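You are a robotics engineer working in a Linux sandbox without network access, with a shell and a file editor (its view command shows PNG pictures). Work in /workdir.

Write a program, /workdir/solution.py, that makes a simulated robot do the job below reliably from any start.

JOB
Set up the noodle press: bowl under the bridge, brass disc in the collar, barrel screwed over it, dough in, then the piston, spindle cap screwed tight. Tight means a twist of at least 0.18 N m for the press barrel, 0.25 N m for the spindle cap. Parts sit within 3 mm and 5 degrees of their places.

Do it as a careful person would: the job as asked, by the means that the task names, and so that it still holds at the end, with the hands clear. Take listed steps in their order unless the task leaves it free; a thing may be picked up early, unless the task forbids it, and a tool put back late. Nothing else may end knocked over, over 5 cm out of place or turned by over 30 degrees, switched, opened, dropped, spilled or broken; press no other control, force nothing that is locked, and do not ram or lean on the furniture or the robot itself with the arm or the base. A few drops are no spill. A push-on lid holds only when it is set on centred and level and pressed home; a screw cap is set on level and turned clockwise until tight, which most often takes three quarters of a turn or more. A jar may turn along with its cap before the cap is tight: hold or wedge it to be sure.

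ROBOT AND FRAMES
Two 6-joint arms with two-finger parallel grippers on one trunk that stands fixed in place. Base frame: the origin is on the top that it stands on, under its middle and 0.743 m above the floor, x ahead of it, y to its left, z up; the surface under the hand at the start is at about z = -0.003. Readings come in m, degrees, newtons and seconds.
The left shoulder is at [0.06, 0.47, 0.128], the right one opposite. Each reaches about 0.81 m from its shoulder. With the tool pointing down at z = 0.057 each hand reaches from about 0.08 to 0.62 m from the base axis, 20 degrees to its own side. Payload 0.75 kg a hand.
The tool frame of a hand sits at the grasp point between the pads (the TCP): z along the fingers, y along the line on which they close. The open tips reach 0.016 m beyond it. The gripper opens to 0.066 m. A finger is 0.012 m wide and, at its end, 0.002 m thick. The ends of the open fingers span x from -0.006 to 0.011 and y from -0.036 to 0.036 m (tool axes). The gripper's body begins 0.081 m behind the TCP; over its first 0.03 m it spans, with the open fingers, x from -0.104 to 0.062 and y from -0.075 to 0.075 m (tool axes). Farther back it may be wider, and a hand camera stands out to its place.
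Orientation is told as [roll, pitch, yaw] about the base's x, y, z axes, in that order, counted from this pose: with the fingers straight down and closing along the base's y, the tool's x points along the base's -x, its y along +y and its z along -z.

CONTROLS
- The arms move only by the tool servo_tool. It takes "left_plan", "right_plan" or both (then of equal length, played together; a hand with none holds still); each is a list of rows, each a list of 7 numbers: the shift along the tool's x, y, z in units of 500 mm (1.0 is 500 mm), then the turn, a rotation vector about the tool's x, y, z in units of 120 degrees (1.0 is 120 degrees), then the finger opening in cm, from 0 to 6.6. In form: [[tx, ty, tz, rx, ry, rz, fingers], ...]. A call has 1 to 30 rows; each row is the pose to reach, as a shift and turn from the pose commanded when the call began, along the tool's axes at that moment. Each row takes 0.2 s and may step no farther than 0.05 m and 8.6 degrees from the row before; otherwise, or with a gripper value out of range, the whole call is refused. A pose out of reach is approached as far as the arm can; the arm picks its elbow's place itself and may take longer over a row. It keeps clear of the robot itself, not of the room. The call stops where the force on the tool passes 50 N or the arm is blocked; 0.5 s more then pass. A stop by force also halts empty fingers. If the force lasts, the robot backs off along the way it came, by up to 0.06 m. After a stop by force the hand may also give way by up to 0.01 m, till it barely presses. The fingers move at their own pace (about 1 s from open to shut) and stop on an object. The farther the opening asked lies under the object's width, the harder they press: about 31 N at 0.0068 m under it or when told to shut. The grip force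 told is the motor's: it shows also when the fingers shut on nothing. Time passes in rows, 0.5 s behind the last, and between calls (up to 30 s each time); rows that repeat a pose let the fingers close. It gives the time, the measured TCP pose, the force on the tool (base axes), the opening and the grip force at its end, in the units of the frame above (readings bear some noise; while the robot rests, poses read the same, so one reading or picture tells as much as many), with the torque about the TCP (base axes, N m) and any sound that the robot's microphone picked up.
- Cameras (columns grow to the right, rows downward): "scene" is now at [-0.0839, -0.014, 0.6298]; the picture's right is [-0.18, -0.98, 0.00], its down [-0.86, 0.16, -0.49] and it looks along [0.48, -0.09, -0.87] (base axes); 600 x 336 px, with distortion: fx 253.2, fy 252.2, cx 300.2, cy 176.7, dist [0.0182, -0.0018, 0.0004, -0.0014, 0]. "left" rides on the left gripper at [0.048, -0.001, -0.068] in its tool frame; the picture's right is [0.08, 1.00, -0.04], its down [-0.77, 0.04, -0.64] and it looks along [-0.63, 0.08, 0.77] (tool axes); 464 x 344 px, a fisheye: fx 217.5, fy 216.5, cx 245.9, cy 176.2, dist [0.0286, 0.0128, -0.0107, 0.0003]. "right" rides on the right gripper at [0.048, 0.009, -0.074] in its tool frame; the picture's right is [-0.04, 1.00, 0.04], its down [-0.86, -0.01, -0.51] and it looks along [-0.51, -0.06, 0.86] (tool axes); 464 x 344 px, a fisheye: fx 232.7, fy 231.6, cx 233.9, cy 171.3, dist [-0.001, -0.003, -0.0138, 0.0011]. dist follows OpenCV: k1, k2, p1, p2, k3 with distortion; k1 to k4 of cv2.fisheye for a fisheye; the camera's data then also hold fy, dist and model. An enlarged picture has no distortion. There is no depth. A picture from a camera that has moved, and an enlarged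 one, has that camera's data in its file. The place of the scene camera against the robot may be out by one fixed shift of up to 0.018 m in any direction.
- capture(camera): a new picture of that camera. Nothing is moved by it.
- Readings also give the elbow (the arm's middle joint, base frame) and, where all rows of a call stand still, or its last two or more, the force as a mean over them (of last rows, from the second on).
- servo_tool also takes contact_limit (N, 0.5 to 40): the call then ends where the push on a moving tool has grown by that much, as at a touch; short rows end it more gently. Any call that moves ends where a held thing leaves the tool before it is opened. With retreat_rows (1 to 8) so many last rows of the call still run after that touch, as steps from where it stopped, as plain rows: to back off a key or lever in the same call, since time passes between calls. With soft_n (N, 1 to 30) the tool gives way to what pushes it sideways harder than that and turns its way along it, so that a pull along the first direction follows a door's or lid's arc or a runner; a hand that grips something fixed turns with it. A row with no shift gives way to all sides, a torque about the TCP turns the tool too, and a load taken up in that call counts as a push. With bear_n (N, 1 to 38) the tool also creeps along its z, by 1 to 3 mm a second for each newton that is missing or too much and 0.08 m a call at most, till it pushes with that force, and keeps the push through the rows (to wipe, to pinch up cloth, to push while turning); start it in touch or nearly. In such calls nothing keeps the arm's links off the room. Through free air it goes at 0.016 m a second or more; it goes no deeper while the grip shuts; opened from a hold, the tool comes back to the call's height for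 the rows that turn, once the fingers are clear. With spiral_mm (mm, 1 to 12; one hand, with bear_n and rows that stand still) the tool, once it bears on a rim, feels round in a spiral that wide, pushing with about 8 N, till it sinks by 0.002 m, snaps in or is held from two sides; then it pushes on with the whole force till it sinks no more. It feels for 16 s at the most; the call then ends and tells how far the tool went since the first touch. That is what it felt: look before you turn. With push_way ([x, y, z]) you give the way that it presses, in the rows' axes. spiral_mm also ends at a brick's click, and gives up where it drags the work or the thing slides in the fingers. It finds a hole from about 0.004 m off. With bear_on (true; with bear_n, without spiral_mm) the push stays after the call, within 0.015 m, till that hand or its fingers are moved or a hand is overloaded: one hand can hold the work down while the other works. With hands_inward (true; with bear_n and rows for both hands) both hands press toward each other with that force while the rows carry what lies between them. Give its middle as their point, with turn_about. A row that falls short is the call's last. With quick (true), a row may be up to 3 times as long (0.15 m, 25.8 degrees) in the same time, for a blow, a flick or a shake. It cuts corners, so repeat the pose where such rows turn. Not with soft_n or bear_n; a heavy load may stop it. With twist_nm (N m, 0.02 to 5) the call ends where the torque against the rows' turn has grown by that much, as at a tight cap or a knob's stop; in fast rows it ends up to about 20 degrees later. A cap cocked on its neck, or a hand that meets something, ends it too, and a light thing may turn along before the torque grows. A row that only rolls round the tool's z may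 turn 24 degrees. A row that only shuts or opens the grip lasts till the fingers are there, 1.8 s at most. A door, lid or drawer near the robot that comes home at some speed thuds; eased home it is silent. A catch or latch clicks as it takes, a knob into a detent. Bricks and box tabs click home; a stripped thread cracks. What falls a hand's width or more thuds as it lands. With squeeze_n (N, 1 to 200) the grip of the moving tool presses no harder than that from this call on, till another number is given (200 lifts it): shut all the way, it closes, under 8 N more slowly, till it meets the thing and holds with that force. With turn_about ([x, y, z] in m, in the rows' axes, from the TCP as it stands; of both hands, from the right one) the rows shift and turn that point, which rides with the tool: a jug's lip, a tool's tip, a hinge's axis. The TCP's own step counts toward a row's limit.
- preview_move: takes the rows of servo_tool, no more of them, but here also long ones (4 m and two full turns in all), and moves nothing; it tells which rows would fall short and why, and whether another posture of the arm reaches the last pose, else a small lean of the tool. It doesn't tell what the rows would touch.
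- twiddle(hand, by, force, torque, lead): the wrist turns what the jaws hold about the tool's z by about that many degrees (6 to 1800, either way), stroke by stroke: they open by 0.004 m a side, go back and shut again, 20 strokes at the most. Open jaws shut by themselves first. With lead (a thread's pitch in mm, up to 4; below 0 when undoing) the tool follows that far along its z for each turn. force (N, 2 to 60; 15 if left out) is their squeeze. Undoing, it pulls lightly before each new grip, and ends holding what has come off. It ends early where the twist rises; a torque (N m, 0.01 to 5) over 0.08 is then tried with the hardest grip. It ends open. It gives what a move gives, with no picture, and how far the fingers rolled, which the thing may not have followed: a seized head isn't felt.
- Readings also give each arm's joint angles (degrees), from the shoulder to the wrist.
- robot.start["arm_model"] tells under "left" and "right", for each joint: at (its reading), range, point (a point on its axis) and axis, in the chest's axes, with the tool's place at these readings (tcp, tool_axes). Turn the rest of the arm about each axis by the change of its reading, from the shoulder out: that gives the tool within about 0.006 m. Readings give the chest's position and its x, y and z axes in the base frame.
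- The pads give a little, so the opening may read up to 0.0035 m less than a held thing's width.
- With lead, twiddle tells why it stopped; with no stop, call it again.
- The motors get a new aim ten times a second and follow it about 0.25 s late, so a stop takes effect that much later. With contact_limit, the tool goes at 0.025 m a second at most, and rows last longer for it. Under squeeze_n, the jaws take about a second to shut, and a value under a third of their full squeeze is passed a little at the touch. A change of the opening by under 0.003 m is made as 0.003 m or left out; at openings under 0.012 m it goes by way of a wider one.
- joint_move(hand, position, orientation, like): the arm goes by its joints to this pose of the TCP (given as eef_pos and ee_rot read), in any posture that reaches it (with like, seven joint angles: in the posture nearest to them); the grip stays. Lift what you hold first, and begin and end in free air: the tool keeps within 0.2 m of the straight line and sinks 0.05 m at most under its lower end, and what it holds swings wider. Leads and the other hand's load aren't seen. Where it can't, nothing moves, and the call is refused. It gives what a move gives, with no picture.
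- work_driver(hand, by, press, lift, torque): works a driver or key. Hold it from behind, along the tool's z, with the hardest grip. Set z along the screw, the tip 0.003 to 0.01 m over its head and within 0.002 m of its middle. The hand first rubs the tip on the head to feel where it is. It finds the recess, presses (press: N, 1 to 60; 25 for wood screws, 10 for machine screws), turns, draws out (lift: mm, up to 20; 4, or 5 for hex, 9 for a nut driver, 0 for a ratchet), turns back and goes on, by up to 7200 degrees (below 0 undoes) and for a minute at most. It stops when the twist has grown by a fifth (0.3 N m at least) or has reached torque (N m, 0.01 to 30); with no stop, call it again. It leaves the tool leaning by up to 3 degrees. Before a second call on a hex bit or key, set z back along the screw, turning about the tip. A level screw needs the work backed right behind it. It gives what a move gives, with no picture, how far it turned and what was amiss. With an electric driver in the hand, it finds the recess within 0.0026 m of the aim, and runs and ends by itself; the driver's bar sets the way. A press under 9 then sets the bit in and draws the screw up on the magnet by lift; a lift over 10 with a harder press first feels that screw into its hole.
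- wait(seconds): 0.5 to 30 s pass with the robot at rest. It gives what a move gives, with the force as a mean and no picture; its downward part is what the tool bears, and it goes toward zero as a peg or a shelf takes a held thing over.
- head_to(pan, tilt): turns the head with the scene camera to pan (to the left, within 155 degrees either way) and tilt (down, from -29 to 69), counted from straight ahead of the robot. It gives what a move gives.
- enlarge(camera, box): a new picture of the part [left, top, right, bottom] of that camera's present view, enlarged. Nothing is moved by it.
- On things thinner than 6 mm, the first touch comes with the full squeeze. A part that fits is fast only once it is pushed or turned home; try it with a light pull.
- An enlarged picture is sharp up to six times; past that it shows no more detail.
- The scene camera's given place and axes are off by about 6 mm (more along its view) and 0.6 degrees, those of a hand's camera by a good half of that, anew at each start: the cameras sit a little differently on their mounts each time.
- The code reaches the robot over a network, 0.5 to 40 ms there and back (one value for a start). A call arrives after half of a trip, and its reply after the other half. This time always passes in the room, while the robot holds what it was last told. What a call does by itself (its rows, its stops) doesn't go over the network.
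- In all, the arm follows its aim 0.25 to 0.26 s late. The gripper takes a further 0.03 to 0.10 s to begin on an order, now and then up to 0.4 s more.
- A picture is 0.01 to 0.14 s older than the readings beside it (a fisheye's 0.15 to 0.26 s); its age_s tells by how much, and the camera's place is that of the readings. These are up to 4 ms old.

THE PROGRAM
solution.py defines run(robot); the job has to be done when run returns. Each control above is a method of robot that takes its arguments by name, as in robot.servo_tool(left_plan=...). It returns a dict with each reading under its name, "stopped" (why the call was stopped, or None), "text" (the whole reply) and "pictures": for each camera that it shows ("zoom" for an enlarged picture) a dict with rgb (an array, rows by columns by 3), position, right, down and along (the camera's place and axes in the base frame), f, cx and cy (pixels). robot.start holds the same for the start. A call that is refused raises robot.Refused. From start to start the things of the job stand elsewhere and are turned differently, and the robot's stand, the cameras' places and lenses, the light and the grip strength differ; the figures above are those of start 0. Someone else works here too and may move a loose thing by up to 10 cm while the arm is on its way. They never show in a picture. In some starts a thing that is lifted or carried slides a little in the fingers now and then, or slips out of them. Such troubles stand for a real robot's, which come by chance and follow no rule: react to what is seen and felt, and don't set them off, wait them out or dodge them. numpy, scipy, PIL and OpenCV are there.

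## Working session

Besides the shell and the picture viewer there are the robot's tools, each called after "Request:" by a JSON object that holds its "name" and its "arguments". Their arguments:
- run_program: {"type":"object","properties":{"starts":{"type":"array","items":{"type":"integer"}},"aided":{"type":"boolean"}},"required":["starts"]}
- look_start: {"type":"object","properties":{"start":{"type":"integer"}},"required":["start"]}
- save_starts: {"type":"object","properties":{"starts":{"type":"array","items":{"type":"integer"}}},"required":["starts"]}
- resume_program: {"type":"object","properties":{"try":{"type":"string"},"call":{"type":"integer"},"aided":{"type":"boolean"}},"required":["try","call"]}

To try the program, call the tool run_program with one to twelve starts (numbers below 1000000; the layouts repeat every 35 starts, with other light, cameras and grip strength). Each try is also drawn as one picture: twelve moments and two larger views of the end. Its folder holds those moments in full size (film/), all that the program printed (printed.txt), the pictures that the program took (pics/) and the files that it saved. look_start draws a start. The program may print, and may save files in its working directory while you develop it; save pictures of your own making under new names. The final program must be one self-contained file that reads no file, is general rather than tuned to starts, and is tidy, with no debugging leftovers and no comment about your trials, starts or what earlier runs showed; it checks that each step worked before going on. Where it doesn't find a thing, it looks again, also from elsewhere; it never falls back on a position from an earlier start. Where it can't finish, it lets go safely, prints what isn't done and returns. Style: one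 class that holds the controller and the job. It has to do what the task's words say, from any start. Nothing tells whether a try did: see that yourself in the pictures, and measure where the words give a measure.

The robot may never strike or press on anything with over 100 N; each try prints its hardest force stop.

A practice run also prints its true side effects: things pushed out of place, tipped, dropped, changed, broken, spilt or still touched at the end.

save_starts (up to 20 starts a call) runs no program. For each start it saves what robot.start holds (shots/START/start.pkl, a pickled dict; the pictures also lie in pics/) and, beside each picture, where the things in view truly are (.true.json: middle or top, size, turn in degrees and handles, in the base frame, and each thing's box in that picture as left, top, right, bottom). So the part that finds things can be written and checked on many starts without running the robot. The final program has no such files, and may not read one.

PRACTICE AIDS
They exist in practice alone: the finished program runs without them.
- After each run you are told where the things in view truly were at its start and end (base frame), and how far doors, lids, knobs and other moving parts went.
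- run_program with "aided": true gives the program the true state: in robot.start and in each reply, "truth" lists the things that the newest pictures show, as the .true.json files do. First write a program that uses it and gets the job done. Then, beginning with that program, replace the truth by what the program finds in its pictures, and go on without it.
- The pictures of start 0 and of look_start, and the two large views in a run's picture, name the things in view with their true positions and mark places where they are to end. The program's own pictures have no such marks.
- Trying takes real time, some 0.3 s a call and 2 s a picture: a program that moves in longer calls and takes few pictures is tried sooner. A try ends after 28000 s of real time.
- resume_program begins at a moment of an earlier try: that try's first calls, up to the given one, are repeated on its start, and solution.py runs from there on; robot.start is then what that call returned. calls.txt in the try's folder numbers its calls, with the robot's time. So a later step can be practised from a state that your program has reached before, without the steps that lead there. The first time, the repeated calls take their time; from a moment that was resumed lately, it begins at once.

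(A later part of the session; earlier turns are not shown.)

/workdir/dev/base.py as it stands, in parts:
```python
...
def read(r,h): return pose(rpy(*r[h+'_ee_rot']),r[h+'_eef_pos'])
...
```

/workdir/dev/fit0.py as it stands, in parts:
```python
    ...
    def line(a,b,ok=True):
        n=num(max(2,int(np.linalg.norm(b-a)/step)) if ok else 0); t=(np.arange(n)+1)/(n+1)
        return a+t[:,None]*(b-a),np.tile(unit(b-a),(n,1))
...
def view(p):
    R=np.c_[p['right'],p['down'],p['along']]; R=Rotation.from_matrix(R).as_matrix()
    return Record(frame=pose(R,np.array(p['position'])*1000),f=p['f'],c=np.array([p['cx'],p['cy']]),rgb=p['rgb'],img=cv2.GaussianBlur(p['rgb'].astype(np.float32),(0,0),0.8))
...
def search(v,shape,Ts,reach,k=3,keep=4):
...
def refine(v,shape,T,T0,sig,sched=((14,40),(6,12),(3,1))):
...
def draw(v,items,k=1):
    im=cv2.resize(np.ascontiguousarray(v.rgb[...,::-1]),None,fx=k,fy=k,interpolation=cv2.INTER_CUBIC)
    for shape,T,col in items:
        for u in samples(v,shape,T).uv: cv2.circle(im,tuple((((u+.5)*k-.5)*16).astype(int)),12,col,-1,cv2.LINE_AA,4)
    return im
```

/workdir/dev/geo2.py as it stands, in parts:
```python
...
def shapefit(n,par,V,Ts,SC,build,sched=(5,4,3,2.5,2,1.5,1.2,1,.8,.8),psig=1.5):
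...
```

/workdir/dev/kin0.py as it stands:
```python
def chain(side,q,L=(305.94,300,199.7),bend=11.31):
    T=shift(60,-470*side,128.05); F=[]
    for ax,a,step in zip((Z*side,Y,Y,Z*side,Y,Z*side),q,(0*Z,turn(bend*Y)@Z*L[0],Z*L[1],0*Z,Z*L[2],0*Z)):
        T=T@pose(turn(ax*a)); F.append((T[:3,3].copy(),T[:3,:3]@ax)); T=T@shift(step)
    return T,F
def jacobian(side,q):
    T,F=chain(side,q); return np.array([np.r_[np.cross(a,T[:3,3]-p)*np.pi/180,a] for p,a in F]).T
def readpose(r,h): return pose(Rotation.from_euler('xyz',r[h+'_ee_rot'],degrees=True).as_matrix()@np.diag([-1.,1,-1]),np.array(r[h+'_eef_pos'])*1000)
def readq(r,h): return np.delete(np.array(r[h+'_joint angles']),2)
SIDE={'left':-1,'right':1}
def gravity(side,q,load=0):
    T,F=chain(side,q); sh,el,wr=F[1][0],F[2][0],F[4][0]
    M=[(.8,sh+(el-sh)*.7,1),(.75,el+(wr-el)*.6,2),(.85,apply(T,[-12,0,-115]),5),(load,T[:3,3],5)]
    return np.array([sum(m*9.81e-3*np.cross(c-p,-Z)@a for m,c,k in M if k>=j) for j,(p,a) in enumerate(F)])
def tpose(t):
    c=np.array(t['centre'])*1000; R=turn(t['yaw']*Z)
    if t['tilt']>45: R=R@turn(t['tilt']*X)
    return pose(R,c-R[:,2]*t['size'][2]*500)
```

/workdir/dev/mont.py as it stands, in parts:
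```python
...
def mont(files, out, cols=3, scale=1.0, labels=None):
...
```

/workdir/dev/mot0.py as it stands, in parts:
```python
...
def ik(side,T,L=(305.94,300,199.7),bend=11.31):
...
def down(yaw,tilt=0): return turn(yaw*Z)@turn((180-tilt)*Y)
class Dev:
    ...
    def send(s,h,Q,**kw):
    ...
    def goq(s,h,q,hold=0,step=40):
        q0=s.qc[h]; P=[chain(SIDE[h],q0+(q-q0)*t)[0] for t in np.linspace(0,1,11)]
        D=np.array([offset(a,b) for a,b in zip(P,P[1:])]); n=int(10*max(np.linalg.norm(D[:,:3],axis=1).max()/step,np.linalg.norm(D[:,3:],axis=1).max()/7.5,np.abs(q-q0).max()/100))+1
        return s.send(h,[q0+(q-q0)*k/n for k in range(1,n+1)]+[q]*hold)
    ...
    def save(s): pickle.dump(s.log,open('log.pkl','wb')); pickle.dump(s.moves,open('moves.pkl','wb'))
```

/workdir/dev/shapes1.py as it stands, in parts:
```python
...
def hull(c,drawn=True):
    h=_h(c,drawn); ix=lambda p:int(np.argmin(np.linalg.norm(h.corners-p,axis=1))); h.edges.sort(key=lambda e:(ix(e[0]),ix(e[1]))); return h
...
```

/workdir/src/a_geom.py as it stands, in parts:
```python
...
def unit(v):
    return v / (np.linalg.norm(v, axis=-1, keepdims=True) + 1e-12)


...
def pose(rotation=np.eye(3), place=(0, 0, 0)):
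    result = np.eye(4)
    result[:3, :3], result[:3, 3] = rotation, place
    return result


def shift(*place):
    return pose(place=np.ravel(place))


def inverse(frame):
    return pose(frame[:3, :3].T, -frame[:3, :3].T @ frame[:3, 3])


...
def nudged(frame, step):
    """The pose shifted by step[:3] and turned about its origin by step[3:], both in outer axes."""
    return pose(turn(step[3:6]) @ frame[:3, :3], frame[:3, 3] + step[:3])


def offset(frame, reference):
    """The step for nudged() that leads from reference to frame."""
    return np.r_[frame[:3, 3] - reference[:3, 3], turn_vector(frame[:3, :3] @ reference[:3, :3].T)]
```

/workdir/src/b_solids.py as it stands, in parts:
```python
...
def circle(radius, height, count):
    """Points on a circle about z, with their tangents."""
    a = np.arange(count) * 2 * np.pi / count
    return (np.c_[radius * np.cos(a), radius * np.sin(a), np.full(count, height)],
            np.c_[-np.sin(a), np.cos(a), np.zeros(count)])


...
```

View /workdir/view/a.png

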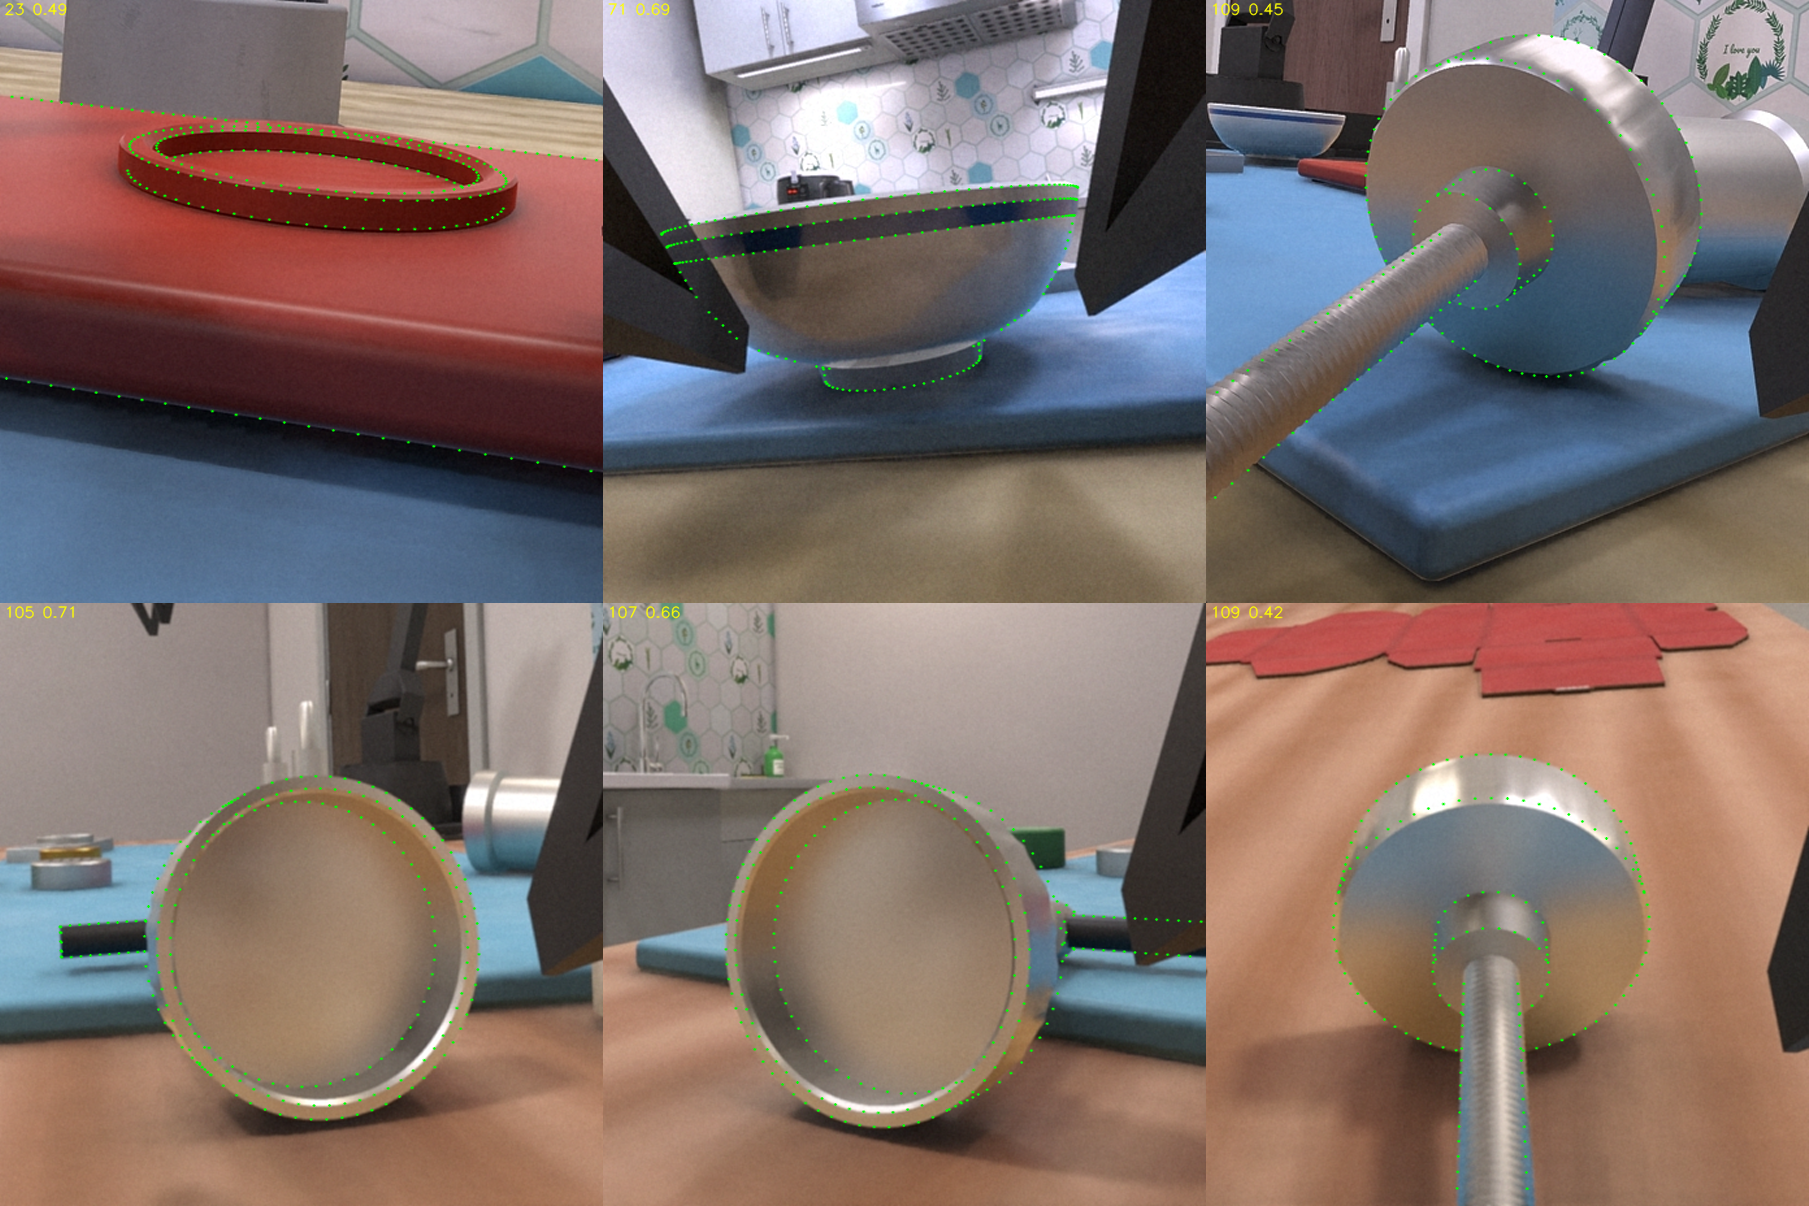

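```bash
cd /workdir
cat > dev/mv.py <<'E'
exec(open('/workdir/src/a_geom.py').read()); exec(open('/workdir/dev/kin0.py').read())
import pickle
from scipy.optimize import least_squares
np.set_printoptions(suppress=True,precision=2,linewidth=200)
for run in('008_start27','008_start11'):
    M=pickle.load(open(f'runs/{run}/moves.pkl','rb'))
    for h in SIDE:
        m=[a for a in M if a['h']==h]
        d=np.array([a['q']-a['q0'] for a in m]); g=np.array([gravity(SIDE[h],a['q']) for a in m]); Js=[jacobian(SIDE[h],a['q']) for a in m]; Ji=np.linalg.inv(Js); Ts=[chain(SIDE[h],a['qc'])[0] for a in m]
        e0=np.array([a['qc']-a['q'] for a in m]); ok=np.abs(d)>1
        def err(x): return e0+np.array([j@offset(nudged(np.eye(4),x)@T,T) for j,T in zip(Ji,Ts)])
        def res(x): return ((err(x[:6])-np.sign(d)*(x[6:12]+x[12:18]*np.abs(g))-x[18:]*g)*ok)
        x=least_squares(lambda x:np.r_[res(x).ravel(),x[12:]*.2],np.zeros(24),loss='soft_l1',f_scale=.1).x
        print(run,h); print(x.reshape(4,6)); R=res(x); print(' med res',np.array([np.median(np.abs(R[ok[:,j],j])) for j in range(6)]))
        e=err(x[:6]); F=np.array([a['F'] for a in m]); Mo=np.array([a['M'] for a in m])
        print(' drift',np.array([np.median([J@r for J,r in zip(Js[k:k+20],e[k:k+20])],axis=0) for k in range(0,len(e)-10,20)]).round(1).tolist())
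        tF=np.array([J[:3].T@f*.18/np.pi for J,f in zip(Js,F)]); tM=np.array([J[3:].T@f for J,f in zip(Js,Mo)])
        for j in range(6):
            A=np.c_[tF[:,j],tM[:,j]]; c=least_squares(lambda c:A@c+e[:,j],[0,0],loss='soft_l1',f_scale=.1).x; print('   j',j,c,'%.2f of %.2f'%(np.median(np.abs(A@c+e[:,j])),np.median(np.abs(e[:,j]))),end='')
        print()
E
python3 dev/mv.py
cat > dev/fing.py <<'E'
exec(open('/workdir/dev/shapes1.py').read())
L=pickle.load(open('runs/009_start0/log.pkl','rb'))
par=dict(_x0=-2.3,x1=8.7,_zt=15.4,y0=0,y1=0,tt=1.5,b0=-20,b1=29,tb=19,_zb=-38)
def fb(n,p,w):
    p=Record(**{k.strip('_'):v for k,v in p.items()})
    return [hull([(x,s*(w/2+y),z) for xs,ys,z in(((p.x0,p.x1),(p.y0,p.y0+p.tt),p.zt),((p.b0,p.b1),(p.y1,p.y1+p.tb),p.zb)) for x in xs for y in ys]) for s in(-1,1)]
I=[i for i,l in enumerate(L) if l['tag'] in('fingers','handz')]; V=[];Ts=[];W=[];T0s=[]
for i in I:
    l=L[i]; h=l['cam'] if l['tag']=='fingers' else 'right'; v=view(l['pic']); w=l['state'][h+'_width']*1000; T0=inverse(v.frame)@readpose(l['state'],h)
    sh=fb('',par,w); own=l['tag']=='fingers'
    T,s=max([refine(v,sh,T,T0,[3,3,3,.4,.4,.4] if own else [15,15,15,2,2,2]) for T in search(v,sh,[shift(unit(T0[:3,3])*d)@T0 for d in(-4,0,4)],6 if own else 30,k=4)],key=lambda a:a[1])
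    V.append(v);Ts.append(T);W.append(w);T0s.append(T0)
for r in range(3): par,Ts=shapefit('f',par,V,Ts,W,fb,sched=(4,3,2,1.5,1,1))
for i,T,T0,w in zip(I,Ts,T0s,W): print(L[i]['cam'],L[i]['tag'],round(w,1),offset(inverse(T),inverse(T0)))
mont([draw(V[k],[(fb('',par,W[k]),Ts[k],(0,255,0))]) for k in(0,5,10,11)],'view/a.png',4,1)
E
python3 dev/fing.py | tail -15
```

```text
008_start27 left
[[ 2.72 -2.28  3.52 -0.45 -0.69  0.03]
 [ 0.18  0.39  0.39  0.2   0.29  0.28]
 [ 0.    0.05  0.01  0.25 -0.15  0.25]
 [-0.   -0.16 -0.07 -0.15  0.26 -0.25]]
 med res [0.11 0.23 0.44 0.17 0.3  0.31]
 drift [[-1.1, -0.8, 6.4, -0.9, -0.2, -0.1], [-0.2, -1.0, 7.0, -1.1, -0.4, -0.0], [0.6, -0.9, 5.2, -0.4, -0.4, -0.0], [-0.4, 0.0, 7.2, -0.2, -1.2, -0.0], [0.6, -0.4, 6.1, -0.2, -1.3, 0.0], [0.6, -0.1, 8.1, -0.2, -1.1, -0.1], [2.6, 6.4, -40.8, 0.1, 0.2, 0.2], [8.7, 7.9, -49.1, 0.5, 0.5, 0.7]]
   j 0 [-0.03  0.3 ] 0.20 of 0.20   j 1 [0.8  0.97] 0.82 of 0.91   j 2 [ 0.18 -1.53] 0.59 of 0.66   j 3 [-0.24  2.61] 0.18 of 0.27   j 4 [0.04 1.75] 0.33 of 0.34   j 5 [0.   4.52] 0.35 of 0.35
008_start27 right
[[ 2.66  4.13  6.12  1.02 -0.76 -0.05]
 [ 0.12  0.32  0.46  0.09  0.32  0.19]
 [-0.    0.06  0.02  0.3   0.02 -0.1 ]
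 [ 0.   -0.15 -0.12 -0.53 -0.53  0.09]]
 med res [0.11 0.18 0.24 0.11 0.18 0.21]
 drift [[0.6, 1.3, 6.1, 0.6, -0.8, 0.0], [1.7, 0.5, 5.2, 0.4, -0.8, 0.0], [0.5, 0.2, 7.2, 0.8, -1.0, 0.0], [0.2, 1.6, 4.0, 0.7, -0.1, -0.0], [0.7, 0.2, 9.0, 0.8, -1.1, -0.1], [0.4, 0.5, 16.8, 1.3, -1.4, -0.1]]
   j 0 [-0.01 -0.6 ] 0.15 of 0.14   j 1 [1.22 6.05] 0.59 of 0.82   j 2 [ 0.17 -1.57] 0.48 of 0.60   j 3 [0.   2.29] 0.15 of 0.17   j 4 [-0.08  1.61] 0.21 of 0.34   j 5 [0.   2.46] 0.26 of 0.28
008_start11 left
[[ 2.97 -3.25  4.65 -0.79 -0.71 -0.05]
 [ 0.11  0.36 -0.14  0.17  0.22  0.19]
 [ 0.    0.06  0.15  0.34 -0.01  0.21]
 [-0.   -0.13 -0.13 -0.45 -0.42 -0.27]]
 med res [0.08 0.11 0.18 0.12 0.13 0.18]
 drift [[1.3, -1.5, 5.7, -0.8, -0.2, 0.1], [0.9, -0.8, 6.4, -0.2, -0.8, 0.0], [1.6, -1.0, 5.6, -0.3, -1.0, -0.1], [1.8, -1.0, 6.4, -0.4, -1.0, -0.1]]
   j 0 [ 0.03 -0.55] 0.13 of 0.13   j 1 [0.93 5.12] 0.51 of 0.82   j 2 [ 0.23 -0.68] 0.48 of 0.40   j 3 [0.2  2.61] 0.17 of 0.26   j 4 [-0.05  1.36] 0.15 of 0.25   j 5 [0.   2.27] 0.23 of 0.24
008_start11 right
[[ 1.92  3.9   6.17  1.   -0.58 -0.07]
 [ 0.1   0.38 -0.15  0.15  0.26  0.21]
 [ 0.    0.05  0.18  0.25 -0.14 -0.01]
 [ 0.   -0.13 -0.12 -0.36 -0.29 -0.02]]
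 med res [0.07 0.14 0.17 0.1  0.13 0.15]
 drift [[1.0, 1.2, 7.1, 0.9, -0.5, 0.1], [0.4, 0.6, 7.7, 0.8, -0.9, 0.0], [1.2, 0.7, 6.0, 0.5, -0.9, 0.1], [1.7, 1.1, 6.3, 0.5, -1.0, 0.1], [0.7, 0.2, 4.0, 0.4, -0.6, -0.0], [1.0, 1.3, 5.7, 0.8, -0.4, -0.1]]
   j 0 [ 0.02 -0.12] 0.10 of 0.09   j 1 [0.93 4.52] 0.54 of 0.74   j 2 [ 0.17 -0.75] 0.43 of 0.39   j 3 [0.03 3.15] 0.13 of 0.19   j 4 [-0.02  1.42] 0.16 of 0.25   j 5 [ 0.   -1.14] 0.24 of 0.23
f {'_x0': -2.3, 'x1': 7.63, '_zt': 15.4, 'y0': 0.24, 'y1': 1.32, 'tt': -0.05, 'b0': -20.88, 'b1': 23.35, 'tb': 15.04, '_zb': -38.0} 14 0.382
left fingers 66.1 [-5.63  5.19  0.91  2.39  3.07  1.84]
right fingers 66.1 [-2.68 -4.13 -2.79 -1.1   2.01 -0.16]
left fingers 44.8 [-5.2  -1.25 -3.3  -0.67  3.14 -0.8 ]
right fingers 44.8 [-8.12  2.76 -3.44  2.37  5.05  1.05]
left fingers 25.1 [-6.91 -0.8  -6.06 -0.32  4.74 -1.06]
right fingers 25.1 [-3.64  0.45 -5.3   1.38  3.22 -0.32]
left fingers 12.2 [  1.73   0.61 -11.48   0.21   1.52   0.16]
right fingers 12.2 [-4.41 -0.05 -9.41  1.04  4.25 -0.46]
left fingers 65.7 [-3.57 -1.22 -1.72 -0.62  2.19 -0.41]
right fingers 65.7 [-2.14 -7.99 -4.91 -2.4   2.17 -1.56]
left handz 65.7 [-21.66  -3.21   2.41  -0.1    1.27   1.91]
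left handz 65.7 [ 7.45 33.14 -0.06 -2.59 -3.24 -6.28]
left handz 65.7 [24.54 -6.23  1.31  0.21 -0.27  4.02]
left handz 65.7 [ -1.21 -15.87  -5.18  -4.43   0.    -1.35]
```

View /workdir/view/a.png

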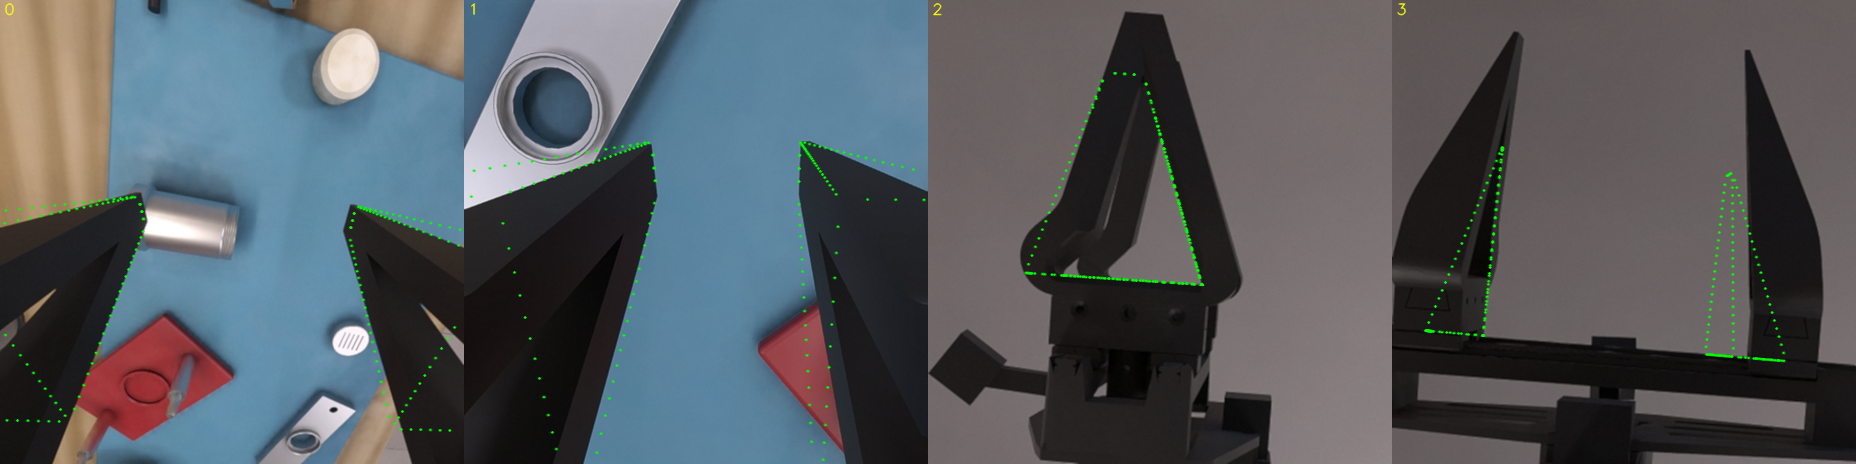

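```bash
cd /workdir; cat src/a_geom.py dev/kin0.py dev/mot0.py > solution.py; cat >> solution.py <<'E'
def run(robot):
    d=Dev(robot); h='right'
    d.goq('left',np.array([5,-15,100,0,95,0.]))
    T=pose(down(0),[260,-60,180]); d.last=robot.joint_move(hand=h,position=[.26,-.06,.18],orientation=[0,0,0]); d.cmd[h]=T; d.qc[h]=ik(1,T)
    print(offset(readpose(d.last,h),T))
    base=d.qc[h].copy(); u=np.array([1,1,-1,1,1,1])
    for s in [1]*16+[-1]*28: d.send(h,[d.qc[h]+.1*s*u])
    for s in [1]*8+[-1]*8: d.send(h,list(np.linspace(d.qc[h],d.qc[h]+.8*s*u,7)[1:]))
    rng=np.random.default_rng(0)
    for k in range(12):
        q=base+rng.normal(size=6)
        d.send(h,[q+np.array([.4,.7,-.7,.6,.4,.4])*a*(-1)**(i//2) for i,a in enumerate(np.repeat(np.linspace(1,.2,8),2))]+[q])
    for k in range(4): d.send(h,[d.qc[h]]*3)
    d.save()
E
```

```text
(no output)
```

Request:
{"name": "run_program", "arguments": {"starts": [1], "aided": true}}

```text
start 1: the program ran to its end; ended at 114 s after 78 calls; force stops 0; side effects: none; picture: runs/010_start1/film.png
truly, at the start (base frame, m): noodle press stand middle [0.252, 0.051, 0.05], turned 90.0 degrees; blue-rimmed bowl middle [0.144, -0.114, 0.027], turned -72.0 degrees; press bridge middle [0.382, -0.127, 0.015], turned -159.0 degrees; brass noodle disc middle [0.474, 0.186, 0.013], turned -21.0 degrees; rice dough roll middle [0.453, 0.009, 0.027], turned 37.0 degrees; green piston middle [0.155, 0.186, 0.017], turned 126.0 degrees; press barrel middle [0.288, 0.449, 0.022], turned -86.0 degrees; spindle cap middle [0.141, 0.312, 0.02], turned -92.0 degrees; blue board middle [0.304, 0.063, 0.001], turned 84.0 degrees; slotted steel disc middle [0.412, 0.135, 0.013], turned 84.0 degrees
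truly, at the end (base frame, m): noodle press stand middle [0.252, 0.051, 0.05], turned 90.0 degrees; blue-rimmed bowl middle [0.144, -0.114, 0.027], turned -72.0 degrees; press bridge middle [0.382, -0.127, 0.015], turned -159.0 degrees; brass noodle disc middle [0.474, 0.186, 0.013], turned -21.0 degrees; rice dough roll middle [0.453, 0.009, 0.027], turned 37.0 degrees; green piston middle [0.155, 0.186, 0.017], turned 126.0 degrees; press barrel middle [0.288, 0.449, 0.022], turned -86.0 degrees; spindle cap middle [0.141, 0.312, 0.02], turned -92.0 degrees; blue board middle [0.304, 0.063, 0.001], turned 84.0 degrees; slotted steel disc middle [0.412, 0.135, 0.013], turned 84.0 degrees; red gift box left inner wall middle [0.431, 0.779, -0.002], turned to -0.0 degrees (shut 90.0, open 0.0)
truly, parts that move: red gift box left inner wall turns from 90 (shut) to 0 (open) degrees: -0 at the start, -0 to -0 on the way, -0 at the end
[  1.8    0.2  -14.7   -1.7    0.7    0.21]
```

```bash
cd /workdir; cat > dev/plot.py <<'E'
import cv2,numpy as np
def plot(panels,out,w=620,h=260,cols=3):
    rows=(len(panels)+cols-1)//cols; M=np.full((rows*h,cols*w,3),255,np.uint8)
    for k,(title,series) in enumerate(panels):
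        im=M[k//cols*h:k//cols*h+h,k%cols*w:k%cols*w+w]; lo=min(np.min(s) for s in series); hi=max(np.max(s) for s in series)+1e-9
        f=lambda y:(h-15-(np.asarray(y)-lo)/(hi-lo)*(h-35))
        st=10**np.floor(np.log10((hi-lo)/2)); st*=1 if (hi-lo)/st<9 else 2
        for y in np.arange(np.ceil(lo/st)*st,hi,st): cv2.line(im,(40,int(f(y))),(w,int(f(y))),(220,220,220)); cv2.putText(im,'%g'%round(y,4),(0,int(f(y))+4),0,.4,(0,0,0))
        for s,c in zip(series,[(200,0,0),(0,0,220),(0,150,0),(0,0,0),(200,0,200),(0,160,200)]):
            p=np.c_[np.linspace(45,w-5,len(s)),f(s)].astype(np.int32); cv2.polylines(im,[p],False,c,1,cv2.LINE_AA)
            for q in p: cv2.circle(im,tuple(q),2,c,-1)
        cv2.putText(im,title,(50,14),0,.5,(0,0,0))
    cv2.imwrite(out,M)
E
cat > dev/mv2.py <<'E'
exec(open('/workdir/src/a_geom.py').read()); exec(open('/workdir/dev/kin0.py').read()); exec(open('/workdir/dev/plot.py').read())
import pickle
np.set_printoptions(suppress=True,precision=2,linewidth=200)
m=pickle.load(open('runs/010_start1/moves.pkl','rb'))
e=np.array([a['qc']-a['q'] for a in m]); F=np.array([a['F']+a['M'] for a in m]); J=jacobian(1,m[0]['q'])
A=np.c_[e,np.ones(len(e))]; C=np.linalg.lstsq(A,F)[0]; print(C.T,(F-A@C).std(0)); print(np.linalg.inv(J*np.r_[[.18/np.pi]*3,1,1,1][:,None]).T)
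B=np.c_[F,np.ones(len(e))]; p=B@np.linalg.lstsq(B,e)[0]
plot([('joint %d'%j,[e[:,j],p[:,j]]) for j in range(6)]+[('xyz'[j],[(e@J.T)[:,j]]) for j in range(3)],'view/a.png')
E
python3 dev/mv2.py
```

```text
[[ 2.04 -3.29  4.97 -1.54  5.09  0.66 -0.92]
 [-5.96 -7.58  5.83 -1.99  7.88  4.59 -4.63]
 [-1.26  0.07  4.81 -0.98  3.48  0.88  1.71]
 [ 0.28  0.02 -0.16  0.02 -0.09 -0.25 -0.04]
 [-0.2  -0.02  0.18 -0.09  0.08  0.09  0.05]
 [ 0.02  0.01  0.04  0.02  0.02  0.04  0.03]] [1.11 1.97 1.07 0.09 0.06 0.02]
[[-0.29  3.25 -3.08 -0.   -0.17 -0.29]
 [ 3.52  0.27 -0.26  0.04 -0.06  3.52]
 [ 0.    0.25 -3.58  0.    3.33  0.04]
 [-0.7  -0.05  0.06  0.99 -0.08 -0.63]
 [-0.06  0.65 -0.61  0.08  0.96 -0.04]
 [ 0.01  0.01 -0.01 -0.01  0.01 -0.99]]
```

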